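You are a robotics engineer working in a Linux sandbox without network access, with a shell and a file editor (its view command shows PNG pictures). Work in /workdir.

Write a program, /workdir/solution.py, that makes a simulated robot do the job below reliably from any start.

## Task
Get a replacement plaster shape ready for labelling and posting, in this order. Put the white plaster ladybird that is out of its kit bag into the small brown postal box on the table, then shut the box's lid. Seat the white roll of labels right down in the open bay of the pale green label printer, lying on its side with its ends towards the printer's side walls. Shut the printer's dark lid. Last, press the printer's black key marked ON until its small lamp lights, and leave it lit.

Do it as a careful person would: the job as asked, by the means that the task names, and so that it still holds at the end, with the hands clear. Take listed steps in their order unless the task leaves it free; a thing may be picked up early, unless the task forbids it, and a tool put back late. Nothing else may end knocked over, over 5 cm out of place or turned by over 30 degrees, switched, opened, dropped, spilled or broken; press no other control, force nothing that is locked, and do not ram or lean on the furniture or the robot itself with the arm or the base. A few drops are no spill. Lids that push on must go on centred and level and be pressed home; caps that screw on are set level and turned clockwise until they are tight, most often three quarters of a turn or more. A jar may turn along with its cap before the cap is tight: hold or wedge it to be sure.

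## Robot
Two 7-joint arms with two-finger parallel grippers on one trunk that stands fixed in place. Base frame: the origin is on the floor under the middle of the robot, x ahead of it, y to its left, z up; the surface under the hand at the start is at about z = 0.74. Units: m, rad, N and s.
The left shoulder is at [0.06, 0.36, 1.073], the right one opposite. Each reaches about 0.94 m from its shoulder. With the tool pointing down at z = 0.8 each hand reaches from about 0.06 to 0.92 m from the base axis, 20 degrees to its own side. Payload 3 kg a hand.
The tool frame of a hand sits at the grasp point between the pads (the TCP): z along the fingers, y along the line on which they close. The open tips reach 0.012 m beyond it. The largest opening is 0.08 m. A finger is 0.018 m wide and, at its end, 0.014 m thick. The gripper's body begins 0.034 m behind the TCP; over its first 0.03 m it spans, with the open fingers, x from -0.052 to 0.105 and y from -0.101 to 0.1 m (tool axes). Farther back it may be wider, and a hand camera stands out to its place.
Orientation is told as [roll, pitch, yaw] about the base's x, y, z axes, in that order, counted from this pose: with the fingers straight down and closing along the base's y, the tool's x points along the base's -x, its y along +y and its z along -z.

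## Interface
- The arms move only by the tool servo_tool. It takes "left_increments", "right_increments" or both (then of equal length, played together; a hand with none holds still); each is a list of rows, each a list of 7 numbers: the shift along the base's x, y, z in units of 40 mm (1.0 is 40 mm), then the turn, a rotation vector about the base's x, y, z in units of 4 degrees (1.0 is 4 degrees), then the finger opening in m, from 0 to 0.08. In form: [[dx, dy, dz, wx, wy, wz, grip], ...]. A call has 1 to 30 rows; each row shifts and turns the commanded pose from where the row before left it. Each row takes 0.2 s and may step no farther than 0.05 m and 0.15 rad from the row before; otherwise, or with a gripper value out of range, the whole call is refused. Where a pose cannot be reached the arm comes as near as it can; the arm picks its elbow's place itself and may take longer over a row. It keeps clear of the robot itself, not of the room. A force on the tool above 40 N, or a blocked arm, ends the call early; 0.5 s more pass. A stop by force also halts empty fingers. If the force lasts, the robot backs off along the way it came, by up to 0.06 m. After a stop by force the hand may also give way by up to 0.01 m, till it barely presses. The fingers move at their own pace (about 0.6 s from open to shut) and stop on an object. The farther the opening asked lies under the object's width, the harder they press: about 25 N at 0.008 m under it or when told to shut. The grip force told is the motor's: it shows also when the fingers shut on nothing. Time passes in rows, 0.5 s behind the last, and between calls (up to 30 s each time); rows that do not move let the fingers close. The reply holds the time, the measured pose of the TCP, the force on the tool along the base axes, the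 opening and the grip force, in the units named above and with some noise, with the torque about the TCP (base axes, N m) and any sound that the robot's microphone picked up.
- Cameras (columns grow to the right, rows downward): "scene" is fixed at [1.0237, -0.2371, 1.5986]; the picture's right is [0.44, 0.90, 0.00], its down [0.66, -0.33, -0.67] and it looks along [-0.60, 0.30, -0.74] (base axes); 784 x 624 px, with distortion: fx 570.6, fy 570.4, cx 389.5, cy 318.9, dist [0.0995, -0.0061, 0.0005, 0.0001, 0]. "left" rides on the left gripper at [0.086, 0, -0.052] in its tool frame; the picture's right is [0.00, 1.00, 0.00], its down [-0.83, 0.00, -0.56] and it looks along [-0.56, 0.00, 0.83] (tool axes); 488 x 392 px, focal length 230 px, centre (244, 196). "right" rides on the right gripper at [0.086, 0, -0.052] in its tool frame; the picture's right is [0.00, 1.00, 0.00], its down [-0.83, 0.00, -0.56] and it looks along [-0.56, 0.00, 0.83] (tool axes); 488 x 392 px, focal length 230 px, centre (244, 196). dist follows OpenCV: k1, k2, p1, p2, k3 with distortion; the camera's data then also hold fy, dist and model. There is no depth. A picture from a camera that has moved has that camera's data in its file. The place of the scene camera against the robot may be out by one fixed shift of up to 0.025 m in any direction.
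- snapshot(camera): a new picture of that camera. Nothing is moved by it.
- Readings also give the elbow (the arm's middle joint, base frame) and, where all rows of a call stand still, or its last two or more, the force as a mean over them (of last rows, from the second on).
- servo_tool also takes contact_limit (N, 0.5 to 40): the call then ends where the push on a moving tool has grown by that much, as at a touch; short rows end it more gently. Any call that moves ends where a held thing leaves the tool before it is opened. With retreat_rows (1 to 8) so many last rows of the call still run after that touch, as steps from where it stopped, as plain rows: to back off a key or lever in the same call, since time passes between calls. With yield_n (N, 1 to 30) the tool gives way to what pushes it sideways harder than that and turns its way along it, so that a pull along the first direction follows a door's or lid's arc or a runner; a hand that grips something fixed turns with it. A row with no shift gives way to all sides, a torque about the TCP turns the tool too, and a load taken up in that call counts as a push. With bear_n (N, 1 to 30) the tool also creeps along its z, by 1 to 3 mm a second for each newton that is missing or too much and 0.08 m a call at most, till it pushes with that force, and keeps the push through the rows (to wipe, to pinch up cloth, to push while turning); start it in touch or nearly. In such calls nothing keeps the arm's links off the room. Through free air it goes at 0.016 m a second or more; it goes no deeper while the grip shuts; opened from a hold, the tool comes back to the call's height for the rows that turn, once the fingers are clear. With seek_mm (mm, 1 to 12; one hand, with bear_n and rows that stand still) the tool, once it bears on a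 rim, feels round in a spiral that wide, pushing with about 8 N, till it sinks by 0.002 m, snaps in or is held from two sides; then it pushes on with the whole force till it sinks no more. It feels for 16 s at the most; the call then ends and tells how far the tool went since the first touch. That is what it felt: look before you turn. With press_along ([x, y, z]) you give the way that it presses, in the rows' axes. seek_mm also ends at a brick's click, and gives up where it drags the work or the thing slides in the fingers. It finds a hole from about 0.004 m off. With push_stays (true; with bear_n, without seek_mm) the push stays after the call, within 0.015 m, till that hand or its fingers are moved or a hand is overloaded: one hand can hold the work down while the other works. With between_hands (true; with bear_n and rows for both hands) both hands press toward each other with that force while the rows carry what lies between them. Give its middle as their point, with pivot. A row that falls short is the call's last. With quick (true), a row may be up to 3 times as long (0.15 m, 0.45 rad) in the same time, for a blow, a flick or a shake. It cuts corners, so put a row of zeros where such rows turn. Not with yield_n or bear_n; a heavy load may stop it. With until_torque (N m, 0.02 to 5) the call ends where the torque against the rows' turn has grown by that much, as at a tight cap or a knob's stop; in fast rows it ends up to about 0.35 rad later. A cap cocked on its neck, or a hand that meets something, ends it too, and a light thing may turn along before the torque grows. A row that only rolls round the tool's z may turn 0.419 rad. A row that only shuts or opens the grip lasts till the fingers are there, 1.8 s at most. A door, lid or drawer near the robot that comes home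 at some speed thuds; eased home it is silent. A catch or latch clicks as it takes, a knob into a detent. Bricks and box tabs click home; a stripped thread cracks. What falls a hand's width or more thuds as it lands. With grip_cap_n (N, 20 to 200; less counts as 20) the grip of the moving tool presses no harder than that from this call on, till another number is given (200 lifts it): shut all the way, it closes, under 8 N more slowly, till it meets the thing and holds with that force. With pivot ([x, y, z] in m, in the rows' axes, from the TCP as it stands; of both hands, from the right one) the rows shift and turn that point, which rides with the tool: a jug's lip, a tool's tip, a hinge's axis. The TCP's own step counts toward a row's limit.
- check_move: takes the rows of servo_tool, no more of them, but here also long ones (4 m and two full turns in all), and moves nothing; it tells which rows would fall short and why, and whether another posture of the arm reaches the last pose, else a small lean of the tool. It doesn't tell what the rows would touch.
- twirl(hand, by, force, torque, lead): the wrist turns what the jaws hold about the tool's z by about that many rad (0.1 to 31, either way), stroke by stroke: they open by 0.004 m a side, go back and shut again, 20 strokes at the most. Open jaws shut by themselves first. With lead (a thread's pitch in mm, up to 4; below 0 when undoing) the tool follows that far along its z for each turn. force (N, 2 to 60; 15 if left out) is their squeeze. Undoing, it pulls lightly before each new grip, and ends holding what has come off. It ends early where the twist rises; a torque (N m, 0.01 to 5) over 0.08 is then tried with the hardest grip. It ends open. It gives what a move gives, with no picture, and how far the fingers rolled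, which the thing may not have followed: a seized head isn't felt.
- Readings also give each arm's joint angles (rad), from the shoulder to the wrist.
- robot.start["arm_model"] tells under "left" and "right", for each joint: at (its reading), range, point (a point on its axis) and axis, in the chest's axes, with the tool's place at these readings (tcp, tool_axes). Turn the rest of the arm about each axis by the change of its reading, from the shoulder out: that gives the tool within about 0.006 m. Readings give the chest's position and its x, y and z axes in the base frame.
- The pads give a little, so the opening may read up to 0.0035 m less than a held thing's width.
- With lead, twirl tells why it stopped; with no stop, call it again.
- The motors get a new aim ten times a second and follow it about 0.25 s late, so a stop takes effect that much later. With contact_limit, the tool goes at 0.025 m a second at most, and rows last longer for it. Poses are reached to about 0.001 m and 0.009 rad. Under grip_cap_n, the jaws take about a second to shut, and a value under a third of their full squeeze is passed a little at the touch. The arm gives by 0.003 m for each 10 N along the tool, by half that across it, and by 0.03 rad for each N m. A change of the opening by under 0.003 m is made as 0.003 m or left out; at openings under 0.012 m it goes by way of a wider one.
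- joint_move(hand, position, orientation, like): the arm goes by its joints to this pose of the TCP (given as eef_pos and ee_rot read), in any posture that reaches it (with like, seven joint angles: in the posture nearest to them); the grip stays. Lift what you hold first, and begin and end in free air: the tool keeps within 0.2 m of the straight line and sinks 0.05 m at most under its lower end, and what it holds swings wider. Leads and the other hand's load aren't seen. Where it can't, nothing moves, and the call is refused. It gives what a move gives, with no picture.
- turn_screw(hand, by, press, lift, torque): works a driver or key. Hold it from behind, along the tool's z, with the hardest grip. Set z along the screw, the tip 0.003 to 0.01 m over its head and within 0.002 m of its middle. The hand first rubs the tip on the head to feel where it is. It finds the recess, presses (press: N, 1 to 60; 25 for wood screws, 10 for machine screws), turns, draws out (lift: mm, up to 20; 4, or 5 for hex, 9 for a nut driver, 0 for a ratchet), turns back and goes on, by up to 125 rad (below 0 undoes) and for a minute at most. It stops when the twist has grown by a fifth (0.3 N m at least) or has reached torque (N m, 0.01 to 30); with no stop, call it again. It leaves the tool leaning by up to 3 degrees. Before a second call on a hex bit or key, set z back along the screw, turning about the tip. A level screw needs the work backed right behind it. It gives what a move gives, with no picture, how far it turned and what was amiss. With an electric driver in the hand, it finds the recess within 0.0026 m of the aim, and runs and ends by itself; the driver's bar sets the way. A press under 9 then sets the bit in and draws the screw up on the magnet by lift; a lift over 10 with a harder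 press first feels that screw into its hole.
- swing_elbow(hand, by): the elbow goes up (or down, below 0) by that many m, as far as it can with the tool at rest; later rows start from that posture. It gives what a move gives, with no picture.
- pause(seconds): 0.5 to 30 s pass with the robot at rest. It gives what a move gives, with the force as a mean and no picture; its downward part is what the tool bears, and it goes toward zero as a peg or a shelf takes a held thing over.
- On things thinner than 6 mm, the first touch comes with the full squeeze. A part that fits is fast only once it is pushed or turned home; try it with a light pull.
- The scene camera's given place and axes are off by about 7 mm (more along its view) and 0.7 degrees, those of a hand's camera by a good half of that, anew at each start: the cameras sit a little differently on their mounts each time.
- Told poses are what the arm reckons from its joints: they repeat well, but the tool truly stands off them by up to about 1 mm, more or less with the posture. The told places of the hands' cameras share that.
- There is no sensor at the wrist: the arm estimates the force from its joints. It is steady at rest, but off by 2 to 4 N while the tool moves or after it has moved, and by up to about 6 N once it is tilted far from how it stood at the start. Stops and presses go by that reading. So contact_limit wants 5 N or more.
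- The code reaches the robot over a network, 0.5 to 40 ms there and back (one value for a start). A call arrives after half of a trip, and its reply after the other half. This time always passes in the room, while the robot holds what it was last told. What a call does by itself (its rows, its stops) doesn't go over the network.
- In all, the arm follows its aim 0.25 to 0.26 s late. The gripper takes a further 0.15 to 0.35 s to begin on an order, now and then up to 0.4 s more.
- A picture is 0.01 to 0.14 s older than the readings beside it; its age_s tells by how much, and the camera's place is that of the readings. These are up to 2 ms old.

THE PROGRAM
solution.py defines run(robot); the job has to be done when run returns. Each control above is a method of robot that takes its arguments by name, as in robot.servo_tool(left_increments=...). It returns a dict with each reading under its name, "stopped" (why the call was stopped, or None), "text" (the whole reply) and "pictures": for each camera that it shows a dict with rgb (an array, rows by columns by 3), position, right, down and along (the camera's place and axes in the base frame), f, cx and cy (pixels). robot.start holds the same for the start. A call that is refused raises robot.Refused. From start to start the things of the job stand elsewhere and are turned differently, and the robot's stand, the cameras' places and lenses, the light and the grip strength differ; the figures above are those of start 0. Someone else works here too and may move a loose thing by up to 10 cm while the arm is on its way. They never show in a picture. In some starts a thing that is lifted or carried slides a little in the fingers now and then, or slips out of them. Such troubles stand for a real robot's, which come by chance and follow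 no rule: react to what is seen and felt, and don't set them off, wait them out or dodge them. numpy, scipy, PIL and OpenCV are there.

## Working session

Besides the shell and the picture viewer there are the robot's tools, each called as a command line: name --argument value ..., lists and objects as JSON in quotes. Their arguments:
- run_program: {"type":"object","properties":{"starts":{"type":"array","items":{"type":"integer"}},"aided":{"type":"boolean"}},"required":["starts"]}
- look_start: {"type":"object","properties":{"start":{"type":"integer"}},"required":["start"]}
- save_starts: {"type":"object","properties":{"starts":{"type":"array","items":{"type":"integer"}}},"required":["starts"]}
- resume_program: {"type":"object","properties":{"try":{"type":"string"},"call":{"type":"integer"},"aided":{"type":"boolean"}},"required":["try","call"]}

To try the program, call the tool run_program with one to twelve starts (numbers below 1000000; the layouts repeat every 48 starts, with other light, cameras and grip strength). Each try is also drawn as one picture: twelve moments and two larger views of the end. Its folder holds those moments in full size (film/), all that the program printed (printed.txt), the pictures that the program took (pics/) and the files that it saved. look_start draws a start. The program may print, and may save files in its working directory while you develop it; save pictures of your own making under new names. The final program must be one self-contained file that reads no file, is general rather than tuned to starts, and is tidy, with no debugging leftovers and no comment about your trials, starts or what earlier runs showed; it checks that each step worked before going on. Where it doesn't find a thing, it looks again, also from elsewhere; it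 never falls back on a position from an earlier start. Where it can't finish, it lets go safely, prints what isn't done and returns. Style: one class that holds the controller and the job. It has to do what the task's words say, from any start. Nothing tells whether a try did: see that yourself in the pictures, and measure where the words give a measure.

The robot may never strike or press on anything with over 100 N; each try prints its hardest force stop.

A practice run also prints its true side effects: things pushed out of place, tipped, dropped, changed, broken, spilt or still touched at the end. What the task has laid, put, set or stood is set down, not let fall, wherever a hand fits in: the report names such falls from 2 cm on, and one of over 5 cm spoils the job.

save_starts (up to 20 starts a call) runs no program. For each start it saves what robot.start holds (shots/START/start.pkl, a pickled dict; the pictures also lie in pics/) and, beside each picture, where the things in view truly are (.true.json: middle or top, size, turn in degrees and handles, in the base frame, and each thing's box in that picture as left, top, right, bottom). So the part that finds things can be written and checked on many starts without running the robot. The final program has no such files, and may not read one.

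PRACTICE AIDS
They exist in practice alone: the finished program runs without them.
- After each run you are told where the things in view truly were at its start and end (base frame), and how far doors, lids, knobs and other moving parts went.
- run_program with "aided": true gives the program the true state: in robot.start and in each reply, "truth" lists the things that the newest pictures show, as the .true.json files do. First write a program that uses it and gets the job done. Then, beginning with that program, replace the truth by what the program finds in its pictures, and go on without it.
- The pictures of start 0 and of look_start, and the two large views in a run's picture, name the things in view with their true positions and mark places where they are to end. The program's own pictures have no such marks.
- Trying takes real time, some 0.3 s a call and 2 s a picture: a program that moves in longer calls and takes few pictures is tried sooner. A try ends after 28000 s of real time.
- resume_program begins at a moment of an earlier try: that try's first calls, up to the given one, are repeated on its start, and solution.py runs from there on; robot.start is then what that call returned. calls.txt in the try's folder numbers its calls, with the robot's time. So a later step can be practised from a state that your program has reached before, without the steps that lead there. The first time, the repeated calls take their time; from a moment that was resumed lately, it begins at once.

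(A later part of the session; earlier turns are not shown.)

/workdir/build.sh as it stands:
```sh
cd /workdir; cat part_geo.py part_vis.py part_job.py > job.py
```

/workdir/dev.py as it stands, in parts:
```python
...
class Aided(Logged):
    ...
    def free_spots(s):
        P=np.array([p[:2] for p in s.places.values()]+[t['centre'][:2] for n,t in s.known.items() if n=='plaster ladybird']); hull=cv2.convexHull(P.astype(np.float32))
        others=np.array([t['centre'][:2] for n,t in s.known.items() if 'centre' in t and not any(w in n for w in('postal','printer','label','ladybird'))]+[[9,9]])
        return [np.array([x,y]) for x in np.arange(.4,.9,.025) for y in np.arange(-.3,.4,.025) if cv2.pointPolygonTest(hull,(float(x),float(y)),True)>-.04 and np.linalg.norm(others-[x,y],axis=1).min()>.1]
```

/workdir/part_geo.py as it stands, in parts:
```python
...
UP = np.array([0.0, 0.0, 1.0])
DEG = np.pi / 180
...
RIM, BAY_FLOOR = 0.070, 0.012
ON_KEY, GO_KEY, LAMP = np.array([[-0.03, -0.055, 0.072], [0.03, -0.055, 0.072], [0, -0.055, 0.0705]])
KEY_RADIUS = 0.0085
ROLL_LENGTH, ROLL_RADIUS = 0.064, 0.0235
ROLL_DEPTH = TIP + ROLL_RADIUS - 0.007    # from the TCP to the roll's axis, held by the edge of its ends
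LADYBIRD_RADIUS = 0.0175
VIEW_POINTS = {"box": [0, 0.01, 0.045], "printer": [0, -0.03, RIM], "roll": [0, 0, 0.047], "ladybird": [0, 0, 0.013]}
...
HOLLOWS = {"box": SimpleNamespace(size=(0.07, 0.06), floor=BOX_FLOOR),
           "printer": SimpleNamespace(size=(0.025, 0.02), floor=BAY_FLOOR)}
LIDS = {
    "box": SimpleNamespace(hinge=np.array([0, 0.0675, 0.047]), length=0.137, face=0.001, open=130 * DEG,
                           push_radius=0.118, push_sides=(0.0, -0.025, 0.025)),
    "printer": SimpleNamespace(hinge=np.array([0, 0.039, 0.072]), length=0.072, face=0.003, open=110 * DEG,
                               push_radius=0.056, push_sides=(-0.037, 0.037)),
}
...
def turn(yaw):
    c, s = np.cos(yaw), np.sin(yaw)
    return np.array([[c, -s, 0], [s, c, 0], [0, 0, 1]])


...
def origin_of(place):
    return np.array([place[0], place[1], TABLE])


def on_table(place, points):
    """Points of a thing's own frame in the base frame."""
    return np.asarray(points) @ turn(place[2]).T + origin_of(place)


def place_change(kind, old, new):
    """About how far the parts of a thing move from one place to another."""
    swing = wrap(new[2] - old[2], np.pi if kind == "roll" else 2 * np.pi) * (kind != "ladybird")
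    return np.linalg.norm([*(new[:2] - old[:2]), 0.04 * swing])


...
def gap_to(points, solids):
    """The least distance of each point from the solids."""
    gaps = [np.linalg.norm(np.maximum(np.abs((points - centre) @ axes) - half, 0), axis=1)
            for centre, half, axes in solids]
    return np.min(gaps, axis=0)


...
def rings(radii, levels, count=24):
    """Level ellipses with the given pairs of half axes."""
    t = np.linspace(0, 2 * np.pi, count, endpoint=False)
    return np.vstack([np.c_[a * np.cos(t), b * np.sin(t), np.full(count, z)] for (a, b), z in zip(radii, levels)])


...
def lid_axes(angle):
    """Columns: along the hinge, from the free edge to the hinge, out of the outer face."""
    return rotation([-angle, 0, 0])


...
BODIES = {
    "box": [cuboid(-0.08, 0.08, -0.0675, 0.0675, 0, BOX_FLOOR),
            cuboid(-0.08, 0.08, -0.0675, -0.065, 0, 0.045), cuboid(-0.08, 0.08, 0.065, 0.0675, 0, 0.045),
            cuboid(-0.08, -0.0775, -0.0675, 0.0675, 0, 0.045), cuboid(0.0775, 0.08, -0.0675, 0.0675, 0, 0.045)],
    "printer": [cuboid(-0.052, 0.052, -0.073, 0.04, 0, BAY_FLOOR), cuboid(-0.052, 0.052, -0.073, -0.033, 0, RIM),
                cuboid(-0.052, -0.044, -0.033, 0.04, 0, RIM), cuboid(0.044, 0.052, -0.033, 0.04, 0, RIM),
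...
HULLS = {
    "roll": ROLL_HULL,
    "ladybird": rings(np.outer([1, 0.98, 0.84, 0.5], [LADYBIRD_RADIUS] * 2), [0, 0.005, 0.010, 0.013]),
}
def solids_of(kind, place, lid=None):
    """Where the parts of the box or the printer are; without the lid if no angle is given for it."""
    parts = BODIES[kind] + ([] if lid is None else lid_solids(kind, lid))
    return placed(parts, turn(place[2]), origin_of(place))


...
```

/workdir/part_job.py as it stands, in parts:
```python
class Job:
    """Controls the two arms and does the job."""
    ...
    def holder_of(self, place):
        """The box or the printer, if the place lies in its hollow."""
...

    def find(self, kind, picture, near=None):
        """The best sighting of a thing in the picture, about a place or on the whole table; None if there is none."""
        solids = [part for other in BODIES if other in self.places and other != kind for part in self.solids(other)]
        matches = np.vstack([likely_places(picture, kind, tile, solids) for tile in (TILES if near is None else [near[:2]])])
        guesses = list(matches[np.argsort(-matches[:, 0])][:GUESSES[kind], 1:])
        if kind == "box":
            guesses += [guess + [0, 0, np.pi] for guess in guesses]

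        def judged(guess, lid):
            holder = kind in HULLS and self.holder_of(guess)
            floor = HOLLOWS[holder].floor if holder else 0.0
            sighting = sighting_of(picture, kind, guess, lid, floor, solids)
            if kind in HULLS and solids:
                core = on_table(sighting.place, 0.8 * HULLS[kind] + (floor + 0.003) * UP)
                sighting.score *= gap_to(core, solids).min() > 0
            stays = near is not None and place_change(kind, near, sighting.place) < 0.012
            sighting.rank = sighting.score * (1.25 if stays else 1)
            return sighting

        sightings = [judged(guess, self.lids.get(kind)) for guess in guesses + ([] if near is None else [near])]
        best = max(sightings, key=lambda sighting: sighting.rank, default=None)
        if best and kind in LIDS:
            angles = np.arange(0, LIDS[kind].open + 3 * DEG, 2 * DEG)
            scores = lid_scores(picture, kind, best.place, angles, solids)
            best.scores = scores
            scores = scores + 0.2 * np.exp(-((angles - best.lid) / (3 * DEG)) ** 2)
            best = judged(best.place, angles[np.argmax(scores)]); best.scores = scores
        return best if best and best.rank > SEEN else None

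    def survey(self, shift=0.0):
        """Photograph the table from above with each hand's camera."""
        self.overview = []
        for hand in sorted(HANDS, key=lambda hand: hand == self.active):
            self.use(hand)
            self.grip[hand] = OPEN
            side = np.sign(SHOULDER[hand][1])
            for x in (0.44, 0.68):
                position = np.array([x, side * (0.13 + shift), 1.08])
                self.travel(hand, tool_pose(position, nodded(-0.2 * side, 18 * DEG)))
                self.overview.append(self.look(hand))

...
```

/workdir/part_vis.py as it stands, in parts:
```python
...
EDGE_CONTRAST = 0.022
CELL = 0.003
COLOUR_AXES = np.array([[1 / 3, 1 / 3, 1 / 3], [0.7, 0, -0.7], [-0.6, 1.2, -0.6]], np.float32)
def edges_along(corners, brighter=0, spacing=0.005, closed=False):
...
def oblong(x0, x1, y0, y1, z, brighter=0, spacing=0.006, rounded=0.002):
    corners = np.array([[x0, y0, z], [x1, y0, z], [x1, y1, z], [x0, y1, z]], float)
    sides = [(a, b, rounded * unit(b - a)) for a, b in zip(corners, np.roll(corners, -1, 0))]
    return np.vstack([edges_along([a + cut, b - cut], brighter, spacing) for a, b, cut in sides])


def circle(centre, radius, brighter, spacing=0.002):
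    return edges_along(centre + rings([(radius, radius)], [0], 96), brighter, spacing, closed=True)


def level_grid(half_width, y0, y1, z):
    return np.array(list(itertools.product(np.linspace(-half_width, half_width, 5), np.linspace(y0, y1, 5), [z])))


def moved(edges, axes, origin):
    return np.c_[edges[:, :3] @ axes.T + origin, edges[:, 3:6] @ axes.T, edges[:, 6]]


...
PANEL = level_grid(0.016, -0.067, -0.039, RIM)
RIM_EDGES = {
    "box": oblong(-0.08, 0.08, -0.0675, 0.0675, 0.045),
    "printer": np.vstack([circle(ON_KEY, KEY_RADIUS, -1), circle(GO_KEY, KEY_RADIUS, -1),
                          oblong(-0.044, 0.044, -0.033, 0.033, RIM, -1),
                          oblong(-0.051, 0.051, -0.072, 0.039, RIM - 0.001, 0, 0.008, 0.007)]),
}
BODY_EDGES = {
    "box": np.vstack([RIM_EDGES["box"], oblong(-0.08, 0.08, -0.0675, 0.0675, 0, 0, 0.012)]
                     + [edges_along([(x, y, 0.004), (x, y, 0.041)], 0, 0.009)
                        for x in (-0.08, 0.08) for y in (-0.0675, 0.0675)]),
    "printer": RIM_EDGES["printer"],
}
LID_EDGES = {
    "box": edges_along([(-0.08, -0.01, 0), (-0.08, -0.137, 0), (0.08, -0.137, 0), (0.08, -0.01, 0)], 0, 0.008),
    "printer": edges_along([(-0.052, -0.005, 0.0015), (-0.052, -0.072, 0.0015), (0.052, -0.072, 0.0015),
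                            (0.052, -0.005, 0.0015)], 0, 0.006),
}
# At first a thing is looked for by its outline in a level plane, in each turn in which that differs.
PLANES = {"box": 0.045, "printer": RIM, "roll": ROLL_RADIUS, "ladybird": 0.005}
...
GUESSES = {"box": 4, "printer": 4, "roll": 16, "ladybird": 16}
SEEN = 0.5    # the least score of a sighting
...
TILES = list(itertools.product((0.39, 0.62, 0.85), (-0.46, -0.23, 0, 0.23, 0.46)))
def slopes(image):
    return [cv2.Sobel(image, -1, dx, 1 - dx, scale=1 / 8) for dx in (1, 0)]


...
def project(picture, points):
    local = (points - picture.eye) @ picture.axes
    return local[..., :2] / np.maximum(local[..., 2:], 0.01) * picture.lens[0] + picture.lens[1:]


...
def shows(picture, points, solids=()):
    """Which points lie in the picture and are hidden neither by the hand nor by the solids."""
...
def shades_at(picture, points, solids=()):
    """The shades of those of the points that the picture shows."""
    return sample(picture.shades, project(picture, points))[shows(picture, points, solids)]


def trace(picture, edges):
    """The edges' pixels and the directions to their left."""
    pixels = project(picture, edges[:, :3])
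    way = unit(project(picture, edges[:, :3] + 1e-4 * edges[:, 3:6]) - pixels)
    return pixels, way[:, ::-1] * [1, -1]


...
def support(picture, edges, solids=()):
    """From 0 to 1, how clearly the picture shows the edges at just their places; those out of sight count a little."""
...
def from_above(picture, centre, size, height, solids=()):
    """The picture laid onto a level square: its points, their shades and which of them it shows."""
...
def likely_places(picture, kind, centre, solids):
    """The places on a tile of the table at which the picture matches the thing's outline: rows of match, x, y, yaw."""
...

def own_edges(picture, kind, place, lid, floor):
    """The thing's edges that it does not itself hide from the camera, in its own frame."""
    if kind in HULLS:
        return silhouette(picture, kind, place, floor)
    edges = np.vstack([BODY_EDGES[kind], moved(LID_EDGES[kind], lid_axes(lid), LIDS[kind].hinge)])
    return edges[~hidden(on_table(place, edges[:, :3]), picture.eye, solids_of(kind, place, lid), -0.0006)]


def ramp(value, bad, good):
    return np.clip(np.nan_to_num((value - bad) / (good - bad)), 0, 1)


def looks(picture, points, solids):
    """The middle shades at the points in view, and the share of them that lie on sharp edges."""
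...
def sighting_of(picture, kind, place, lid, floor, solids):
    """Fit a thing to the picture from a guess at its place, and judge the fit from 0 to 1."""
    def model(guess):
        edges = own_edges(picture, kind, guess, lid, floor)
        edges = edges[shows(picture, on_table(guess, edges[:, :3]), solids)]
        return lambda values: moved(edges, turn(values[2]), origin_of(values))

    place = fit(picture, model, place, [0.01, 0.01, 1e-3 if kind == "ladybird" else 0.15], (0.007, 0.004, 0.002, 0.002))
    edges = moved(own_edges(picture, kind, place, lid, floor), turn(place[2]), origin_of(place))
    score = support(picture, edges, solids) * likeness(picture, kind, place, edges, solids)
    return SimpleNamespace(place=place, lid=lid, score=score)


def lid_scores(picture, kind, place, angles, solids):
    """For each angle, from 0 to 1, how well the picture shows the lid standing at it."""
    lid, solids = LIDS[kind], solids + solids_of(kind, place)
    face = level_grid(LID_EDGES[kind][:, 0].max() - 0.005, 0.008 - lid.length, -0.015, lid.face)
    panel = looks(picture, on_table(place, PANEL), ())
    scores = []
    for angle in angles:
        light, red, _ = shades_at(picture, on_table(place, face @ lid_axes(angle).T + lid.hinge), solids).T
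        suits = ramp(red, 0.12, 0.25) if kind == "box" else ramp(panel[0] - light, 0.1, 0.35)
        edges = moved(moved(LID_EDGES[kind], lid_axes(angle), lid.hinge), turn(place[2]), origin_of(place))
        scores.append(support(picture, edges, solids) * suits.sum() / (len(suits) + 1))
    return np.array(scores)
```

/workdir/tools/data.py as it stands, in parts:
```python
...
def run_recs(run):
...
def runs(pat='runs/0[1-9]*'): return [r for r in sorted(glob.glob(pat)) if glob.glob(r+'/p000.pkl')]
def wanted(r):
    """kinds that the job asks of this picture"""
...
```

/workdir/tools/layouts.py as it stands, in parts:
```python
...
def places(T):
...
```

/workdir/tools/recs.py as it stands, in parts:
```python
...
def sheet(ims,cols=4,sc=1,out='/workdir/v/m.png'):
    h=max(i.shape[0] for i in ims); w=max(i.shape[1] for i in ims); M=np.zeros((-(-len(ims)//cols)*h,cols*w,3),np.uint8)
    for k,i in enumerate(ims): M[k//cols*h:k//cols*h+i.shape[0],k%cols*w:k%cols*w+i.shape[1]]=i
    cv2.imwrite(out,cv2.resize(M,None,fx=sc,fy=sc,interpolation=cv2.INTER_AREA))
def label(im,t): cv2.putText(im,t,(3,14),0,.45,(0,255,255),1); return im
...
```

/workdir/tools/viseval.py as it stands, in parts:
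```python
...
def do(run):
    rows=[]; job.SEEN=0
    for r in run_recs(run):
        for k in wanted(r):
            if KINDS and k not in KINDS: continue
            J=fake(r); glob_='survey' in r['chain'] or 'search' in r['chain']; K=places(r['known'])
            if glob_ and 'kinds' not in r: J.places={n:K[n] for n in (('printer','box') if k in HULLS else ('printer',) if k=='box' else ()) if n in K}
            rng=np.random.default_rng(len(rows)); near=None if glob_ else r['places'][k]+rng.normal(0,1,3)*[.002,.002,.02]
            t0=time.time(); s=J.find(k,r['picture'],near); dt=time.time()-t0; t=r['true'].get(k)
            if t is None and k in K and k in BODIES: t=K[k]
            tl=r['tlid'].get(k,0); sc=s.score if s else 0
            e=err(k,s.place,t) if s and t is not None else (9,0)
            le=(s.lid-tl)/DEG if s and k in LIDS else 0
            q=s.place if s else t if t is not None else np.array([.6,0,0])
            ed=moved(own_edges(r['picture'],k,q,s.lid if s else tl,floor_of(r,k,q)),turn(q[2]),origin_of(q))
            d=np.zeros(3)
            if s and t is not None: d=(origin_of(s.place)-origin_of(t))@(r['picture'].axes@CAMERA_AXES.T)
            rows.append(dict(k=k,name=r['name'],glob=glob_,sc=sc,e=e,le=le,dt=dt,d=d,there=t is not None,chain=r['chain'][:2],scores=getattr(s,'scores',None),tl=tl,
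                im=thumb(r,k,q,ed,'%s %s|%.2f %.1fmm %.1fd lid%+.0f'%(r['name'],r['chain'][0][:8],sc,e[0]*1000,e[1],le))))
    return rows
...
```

View /workdir/v/m.png

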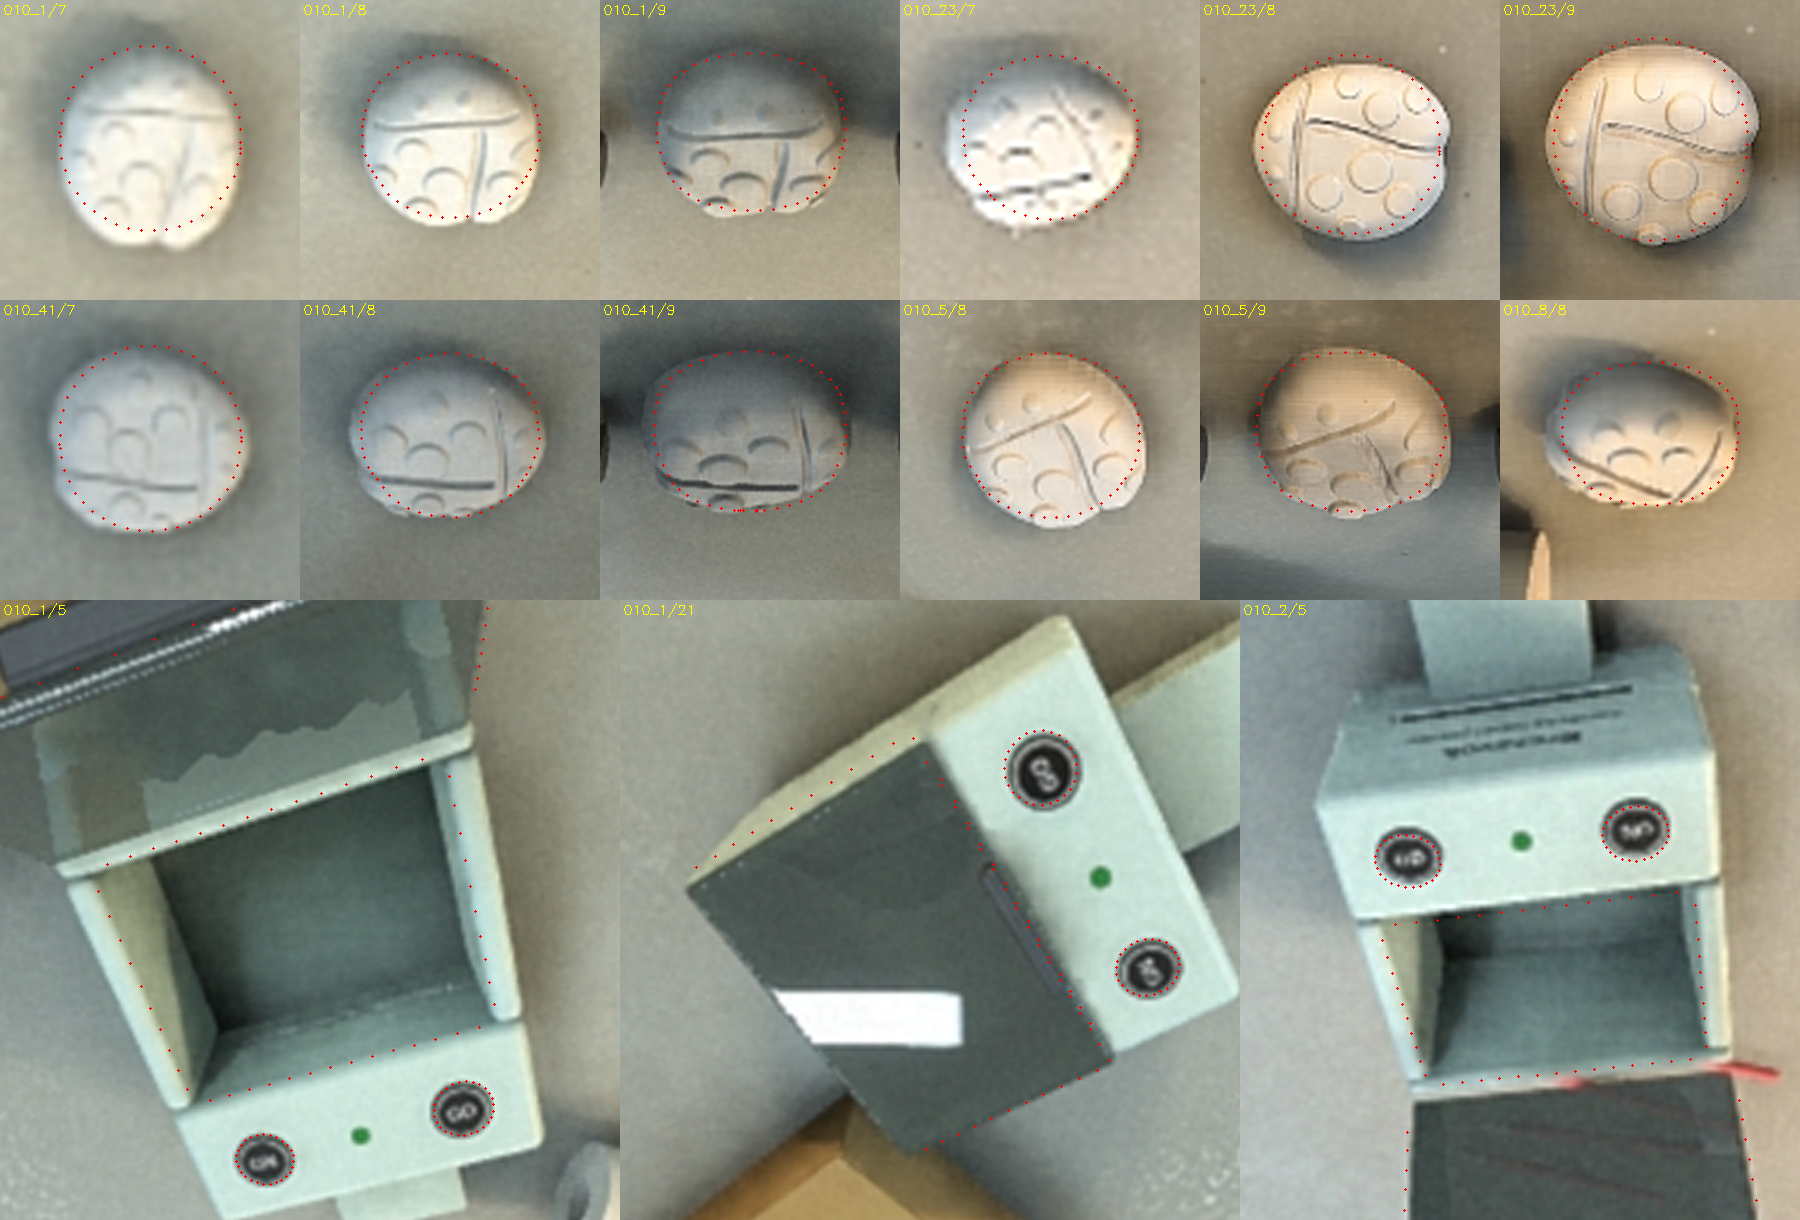

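```bash
cd /workdir && python3 - <<'E'
s=open('part_vis.py').read()
a=s.index('RIM_EDGES = {'); b=s.index('# At first a thing')
s=s[:a]+'''RIM_EDGES = {
    "box": oblong(-0.0785, 0.0785, -0.066, 0.066, 0.045),
    "printer": np.vstack([circle(ON_KEY, KEY_RADIUS, -1), circle(GO_KEY, KEY_RADIUS, -1),
                          oblong(-0.044, 0.044, -0.033, 0.032, RIM, -1),
                          oblong(-0.0515, 0.0515, -0.0725, 0.0395, RIM, 0, 0.008, 0.005)]),
}
BODY_EDGES = {
    "box": np.vstack([RIM_EDGES["box"], oblong(-0.0795, 0.0795, -0.067, 0.067, 0.002, 0, 0.012)]),
    "printer": np.vstack([RIM_EDGES["printer"], edges_along(
        [(-0.021, -0.078, 0.022), (-0.021, -0.123, 0.022), (0.021, -0.123, 0.022), (0.021, -0.078, 0.022)], 0, 0.007)]),
}
LID_EDGES = {
    "box": edges_along([(-0.0795, -0.01, 0), (-0.0795, -0.136, 0), (0.0795, -0.136, 0), (0.0795, -0.01, 0)], 0, 0.008),
    "printer": edges_along([(-0.051, -0.005, 0.0025), (-0.051, -0.072, 0.0025), (0.051, -0.072, 0.0025),
                            (0.051, -0.005, 0.0025)], 0, 0.006),
}
'''+s[b:]
s=s.replace("-0.0006","-0.0016")
s=s.replace('''    edges = np.vstack([BODY_EDGES[kind], moved(LID_EDGES[kind], lid_axes(lid), LIDS[kind].hinge)])
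''','''    edges = np.vstack([BODY_EDGES[kind], lid_edges(kind, lid)])
''')
s=s.replace('''def own_edges(''','''def lid_edges(kind, angle):
    return moved(LID_EDGES[kind], lid_axes(angle), LIDS[kind].hinge)


def own_edges(''')
a=s.index('def lid_scores')
s=s[:a]+'''def lid_support(picture, kind, place, angle, solids):
    """From 0 to 1, how clearly the picture shows the lid standing open at this angle."""
    lid, solids = LIDS[kind], solids + solids_of(kind, place)
    edges, shut = (moved(lid_edges(kind, a), turn(place[2]), origin_of(place)) for a in (angle, 0))
    pixels, left = trace(picture, edges)
    apart = np.abs(((pixels - project(picture, shut[:, :3])) * left).sum(1)) > 3
    edges = edges[apart & shows(picture, edges[:, :3], solids)]
    face = level_grid(LID_EDGES[kind][:, 0].max() - 0.005, 0.008 - lid.length, -0.015, lid.face)
    light, red, _ = shades_at(picture, on_table(place, face @ lid_axes(angle).T + lid.hinge), solids).T
    if kind == "box":
        suits = ramp(red, 0.12, 0.25)
    else:
        suits = ramp(looks(picture, on_table(place, PANEL), ())[0] - light, 0.1, 0.35)
    return support(picture, edges) * len(edges) / (len(edges) + 4) * ramp(suits.sum() / max(len(suits), 1), 0.3, 0.8)
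'''
s=s.replace("return SimpleNamespace(place=place, lid=lid, score=score)","return SimpleNamespace(place=place, score=score)")
open('part_vis.py','w').write(s)
j=open('part_job.py').read()
a=j.index('    def find(self'); b=j.index('    def survey(')
j=j[:a]+'''    def solids_besides(self, kind):
        return [part for other in BODIES if other in self.places and other != kind for part in self.solids(other)]

    def find(self, kind, picture, near=None):
        """The best sighting of a thing in the picture, about a place or on the whole table; None if there is none."""
        solids = self.solids_besides(kind)
        tiles = TILES if near is None else [near[:2]]
        matches = np.vstack([likely_places(picture, kind, tile, solids) for tile in tiles])
        guesses = list(matches[np.argsort(-matches[:, 0])][:GUESSES[kind], 1:])
        if kind == "box":
            guesses += [guess + [0, 0, np.pi] for guess in guesses]
        sightings = []
        for guess in guesses + ([] if near is None else [near]):
            holder = kind in HULLS and self.holder_of(guess)
            floor = HOLLOWS[holder].floor if holder else 0.0
            sighting = sighting_of(picture, kind, guess, self.lids.get(kind), floor, solids)
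            if kind in HULLS and solids:
                core = on_table(sighting.place, 0.8 * HULLS[kind] + (floor + 0.003) * UP)
                sighting.score *= gap_to(core, solids).min() > 0
            if near is not None and place_change(kind, near, sighting.place) < 0.012:
                sighting.score *= 1.25
            sightings.append(sighting)
        return max((s for s in sightings if s.score > SEEN), key=lambda s: s.score, default=None)

    def gauge_lid(self, kind, picture):
        """If the picture clearly shows the lid open at another angle than was thought, note that."""
        place, solids = self.places[kind], self.solids_besides(kind)
        angles = np.arange(6 * DEG, LIDS[kind].open + 5 * DEG, 2 * DEG)
        scores = [lid_support(picture, kind, place, angle, solids) for angle in angles]
        self.dbg = (max(scores), angles[np.argmax(scores)] / DEG, lid_support(picture, kind, place, self.lids[kind], solids))
        if max(scores) > max(SEEN, lid_support(picture, kind, place, self.lids[kind], solids) + 0.25):
            self.lids[kind] = angles[np.argmax(scores)]

'''+j[b:]
open('part_job.py','w').write(j)
g=open('part_geo.py').read()
g=g.replace("LADYBIRD_RADIUS = 0.0175","LADYBIRD_RADIUS = 0.0183").replace("KEY_RADIUS = 0.0085","KEY_RADIUS = 0.009")
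open('part_geo.py','w').write(g)
v=open('tools/viseval.py').read()
v=v.replace("le=(s.lid-tl)/DEG if s and k in LIDS else 0","""le=0; dbg=None
            if s and k in LIDS and e[0]<.01 and not glob_ and 'inspect' in r['chain']:
                J.places[k]=s.place; J.lids[k]=0; J.gauge_lid(k,r['picture']); dbg=J.dbg; le=(J.lids[k]-tl)/DEG""").replace("s.lid if s else tl","J.lids.get(k)").replace("scores=getattr(s,'scores',None)","dbg=dbg")
v=v.replace("            if g:\n","""            D=[r for r in ok if r['dbg']]
            if D: print('   lid shut: best open score',np.sort([r['dbg'][0] for r in D if r['tl']<.05])[-5:].round(2),'open:',np.sort([r['dbg'][0] for r in D if r['tl']>.05])[:8].round(2),'true shut angles',sorted({round(r['tl']/DEG,1) for r in D}))
            if g:\n""")
open('tools/viseval.py','w').write(v)
E
grep -n KEY_RADIUS part_*.py; sh build.sh; python3 tools/viseval.py
```

```text
part_geo.py:37:KEY_RADIUS = 0.009
part_vis.py:52:    "printer": np.vstack([circle(ON_KEY, KEY_RADIUS, -1), circle(GO_KEY, KEY_RADIUS, -1),
box global 38 / 48 dt 2.29 score [0.79 0.82 0.9 ] mm [1.9 4.7 4.9] deg [0.3 1.  1.5] bias [0.1 0.6 0. ] lid [0 0 0 0] false [0.65 0.6  0.09 0.   0.  ]
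   best-of-survey true/false: [(0.9, 0.6, '010_23'), (0.97, 0.65, '010_1'), (0.96, 0.09, '010_35')]
box near 48 / 48 dt 0.27 score [1.   1.05 1.14] mm [1.7 3.4 4. ] deg [0.3 0.6 0.8] bias [-0.8 -0.2 -0. ] lid [70. 78. 86. 86.] false []
   lid shut: best open score [0.31 0.31 0.32 0.35 0.35] open: [0.67 0.69 0.72 0.76 0.8  0.8  0.82 0.82] true shut angles [-0.0, 130.0]
printer global 40 / 48 dt 2.94 score [0.64 0.82 0.89] mm [2.4 4.6 5.3] deg [0.4 1.  1.2] bias [-0.1  0.1 -0. ] lid [0 0 0 0] false [0.59 0.47 0.43 0.42 0.35]
   best-of-survey true/false: [(0.88, 0.59, '010_2'), (0.89, 0.47, '010_35'), (0.92, 0.43, '010_26')]
printer near 73 / 74 dt 0.31 score [0.83 0.86 1.12] mm [1.5 2.7 3.1] deg [0.3 1.3 1.5] bias [ 0.3  0.3 -0. ] lid [74. 78. 78. 80.] false [0.29]
   lid shut: best open score [0.47 0.53 0.54 0.55 0.59] open: [0.59 0.61 0.63 0.64 0.8  0.81 0.81 0.83] true shut angles [-0.0, 110.0]
roll global 34 / 48 dt 1.30 score [0.68 0.73 0.89] mm [2.6 5.3 5.6] deg [0.8 2.1 4.3] bias [-0.7 -0.5 -0.2] lid [0 0 0 0] false [0.71 0.64 0.63 0.6  0.57]
   best-of-survey true/false: [(0.86, 0.71, '010_10'), (0.94, 0.64, '010_8'), (0.9, 0.6, '010_2')]
roll near 75 / 76 dt 0.30 score [0.55 0.86 1.16] mm [1.2 3.  3.8] deg [0.3 1.  1.8] bias [-0.8 -0.1 -0. ] lid [0 0 0 0] false [0.77]
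ladybird global 35 / 48 dt 0.44 score [0.51 0.59 0.94] mm [2.9 6.8 8.7] deg [0. 0. 0.] bias [-1.9  0.1 -0.6] lid [0 0 0 0] false [0.56 0.52 0.49 0.47 0.46]
   best-of-survey true/false: [(0.88, 0.49, '010_23'), (0.98, 0.56, '010_1'), (0.96, 0.52, '010_7')]
ladybird near 50 / 50 dt 0.17 score [0.21 0.77 1.2 ] mm [1.7 3.5 4.8] deg [0. 0. 0.] bias [-1.4 -0.1  0. ] lid [0 0 0 0] false []
```

View /workdir/v/m.png

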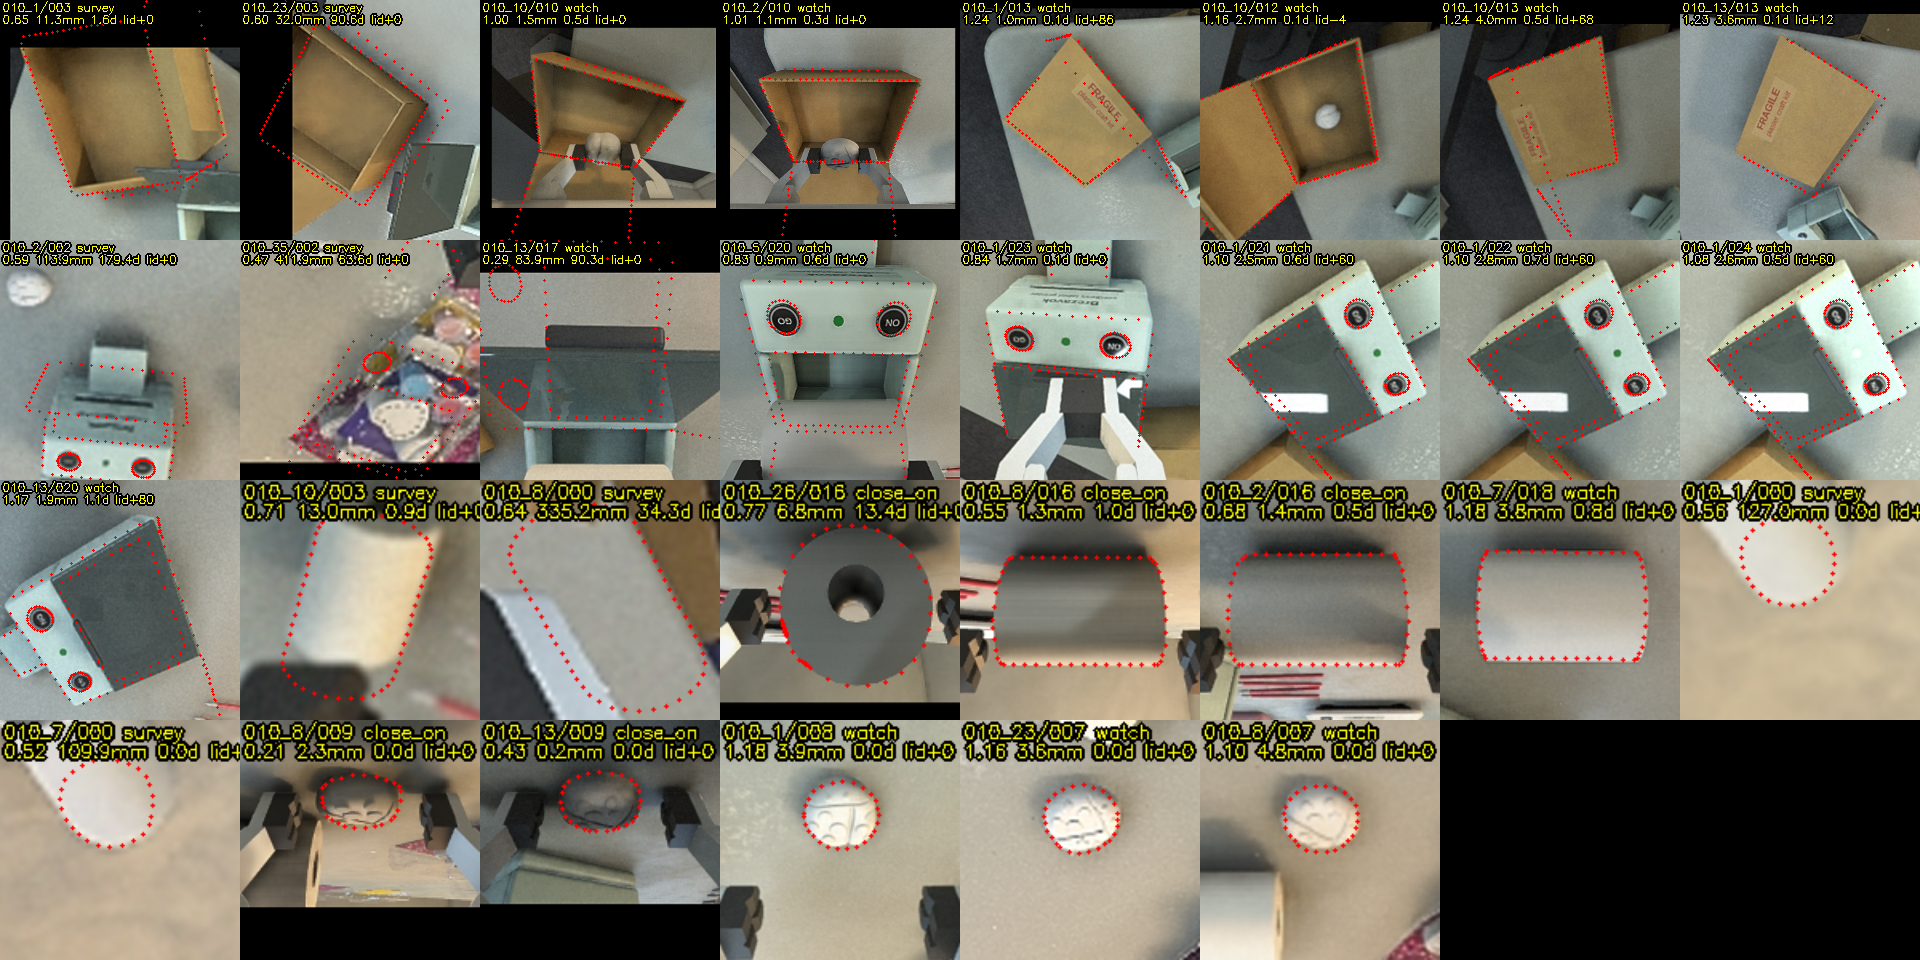

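```bash
cd /workdir && python3 - <<'E'
s=open('part_vis.py').read()
s=s.replace('''    apart = np.abs(((pixels - project(picture, shut[:, :3])) * left).sum(1)) > 3
''','''    hinge, hinge_left = trace(picture, moved(np.array([[*lid.hinge, 1, 0, 0, 0]]), turn(place[2]), origin_of(place)))
    apart = ((np.abs(((pixels - project(picture, shut[:, :3])) * left).sum(1)) > 3)
             & (np.abs((pixels - hinge) @ hinge_left[0]) > 5))
''')
s+='''

def lamp_glow(picture, place):
    """How much brighter than the panel the printer's lamp is; not a number if it is out of sight."""
    spot = on_table(place, LAMP + rings([(0.0004, 0.0004), (0.0012, 0.0012)], [0, 0], 6))
    around = on_table(place, LAMP + rings([(0.008, 0.008)], [0]))
    return looks(picture, spot, ())[0] - looks(picture, around, ())[0]


def bare_table(picture, marks, solids):
    """Points all over the table, and which of them lie in the plain stretch that reaches nearest to the marks."""
    points, shades, shown = from_above(picture, TILES[len(TILES) // 2], 0.45, 0.0, solids)
    steep = np.sqrt(sum((slope ** 2).sum(-1) for slope in slopes(cv2.medianBlur(shades, 3))))
    plain = cv2.erode((shown & (steep < 1.5 * EDGE_CONTRAST)).astype(np.uint8), np.ones((3, 3)))
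    count, stretches = cv2.connectedComponents(plain, connectivity=4)
    close = np.min([np.linalg.norm(points[..., :2] - mark, axis=-1) for mark in marks], 0) < 0.08
    votes = np.bincount(stretches[close & (plain > 0)], minlength=count)
    return points, (stretches == np.argmax(votes)) & (votes.max() > 200)
'''
open('part_vis.py','w').write(s)
j=open('part_job.py').read()
j=j.replace('''    def survey(self''','''    def free_spots(self):
        """Places on the table that were bare all round when it was last surveyed."""
        bare = False
        for picture in self.overview:
            points, plain = bare_table(picture, self.marks, self.solids_besides(None))
            bare = bare | plain
        for mark in self.marks:
            bare |= np.linalg.norm(points[..., :2] - mark, axis=-1) < 0.05
        bare = cv2.morphologyEx(bare.astype(np.uint8), cv2.MORPH_CLOSE, np.ones((3, 3)))
        room = cv2.distanceTransform(bare, cv2.DIST_L2, 5) * CELL
        self.dbg = room
        return points[::8, ::8, :2][room[::8, ::8] > 0.05]

    def survey(self''')
open('part_job.py','w').write(j)
E
sh build.sh; cat > tools/baretest.py <<'E'
from data import *
ims=[]; G={0:[],1:[]}
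for run in runs(*sys.argv[1:2]):
    R=run_recs(run); J=Job.__new__(Job); J.overview=[r['picture'] for r in R[:4]]; P=places(R[3]['known']); J.places=P; J.lids={k:l.open for k,l in LIDS.items()}; J.marks=[P[k][:2] for k in HULLS]
    S=J.free_spots(); im=0; w=0
    for p in J.overview:
        pts,sh,shown=from_above(p,TILES[7],.45,0,J.solids_besides(None)); wt=shown/(np.linalg.norm(pts-p.eye,axis=-1)**8); im=im+(np.exp(sh@np.linalg.inv(COLOUR_AXES).T)-12)*wt[...,None]; w=w+wt
    im=np.ascontiguousarray((im/(w[...,None]+1e-9)).clip(0,255).astype(np.uint8)[...,::-1]); im[J.dbg==0]//=2
    for s in S: cv2.circle(im,tuple(((s-pts[0,0,:2])/CELL).round().astype(int)),1,(0,0,255),-1)
    ims.append(label(im,run[5:]))
    for i,r in enumerate(R):
        if 'switch_on' in r['chain'] or 'printer' in wanted(r) and 'survey' not in r['chain']:
            s=sighting_of(r['picture'],'printer',r['places']['printer'],r['lids']['printer'],0,[])
            if s.score>.5: G[int(i==len(R)-1 and 'switch_on' in r['chain'])].append(lamp_glow(r['picture'],s.place))
print({k:np.sort(v).round(2)[::-1 if k==0 else 1][:12] for k,v in G.items()})
sheet(ims,6)
E
python3 tools/baretest.py
```

```text
{0: array([-0.55, -0.55, -0.58, -0.62, -0.63, -0.63, -0.65, -0.66, -0.66, -0.67, -0.71, -0.74]), 1: array([0.04, 0.12, 0.13, 0.15, 0.16, 0.19, 0.2 , 0.21, 0.21, 0.29])}
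```

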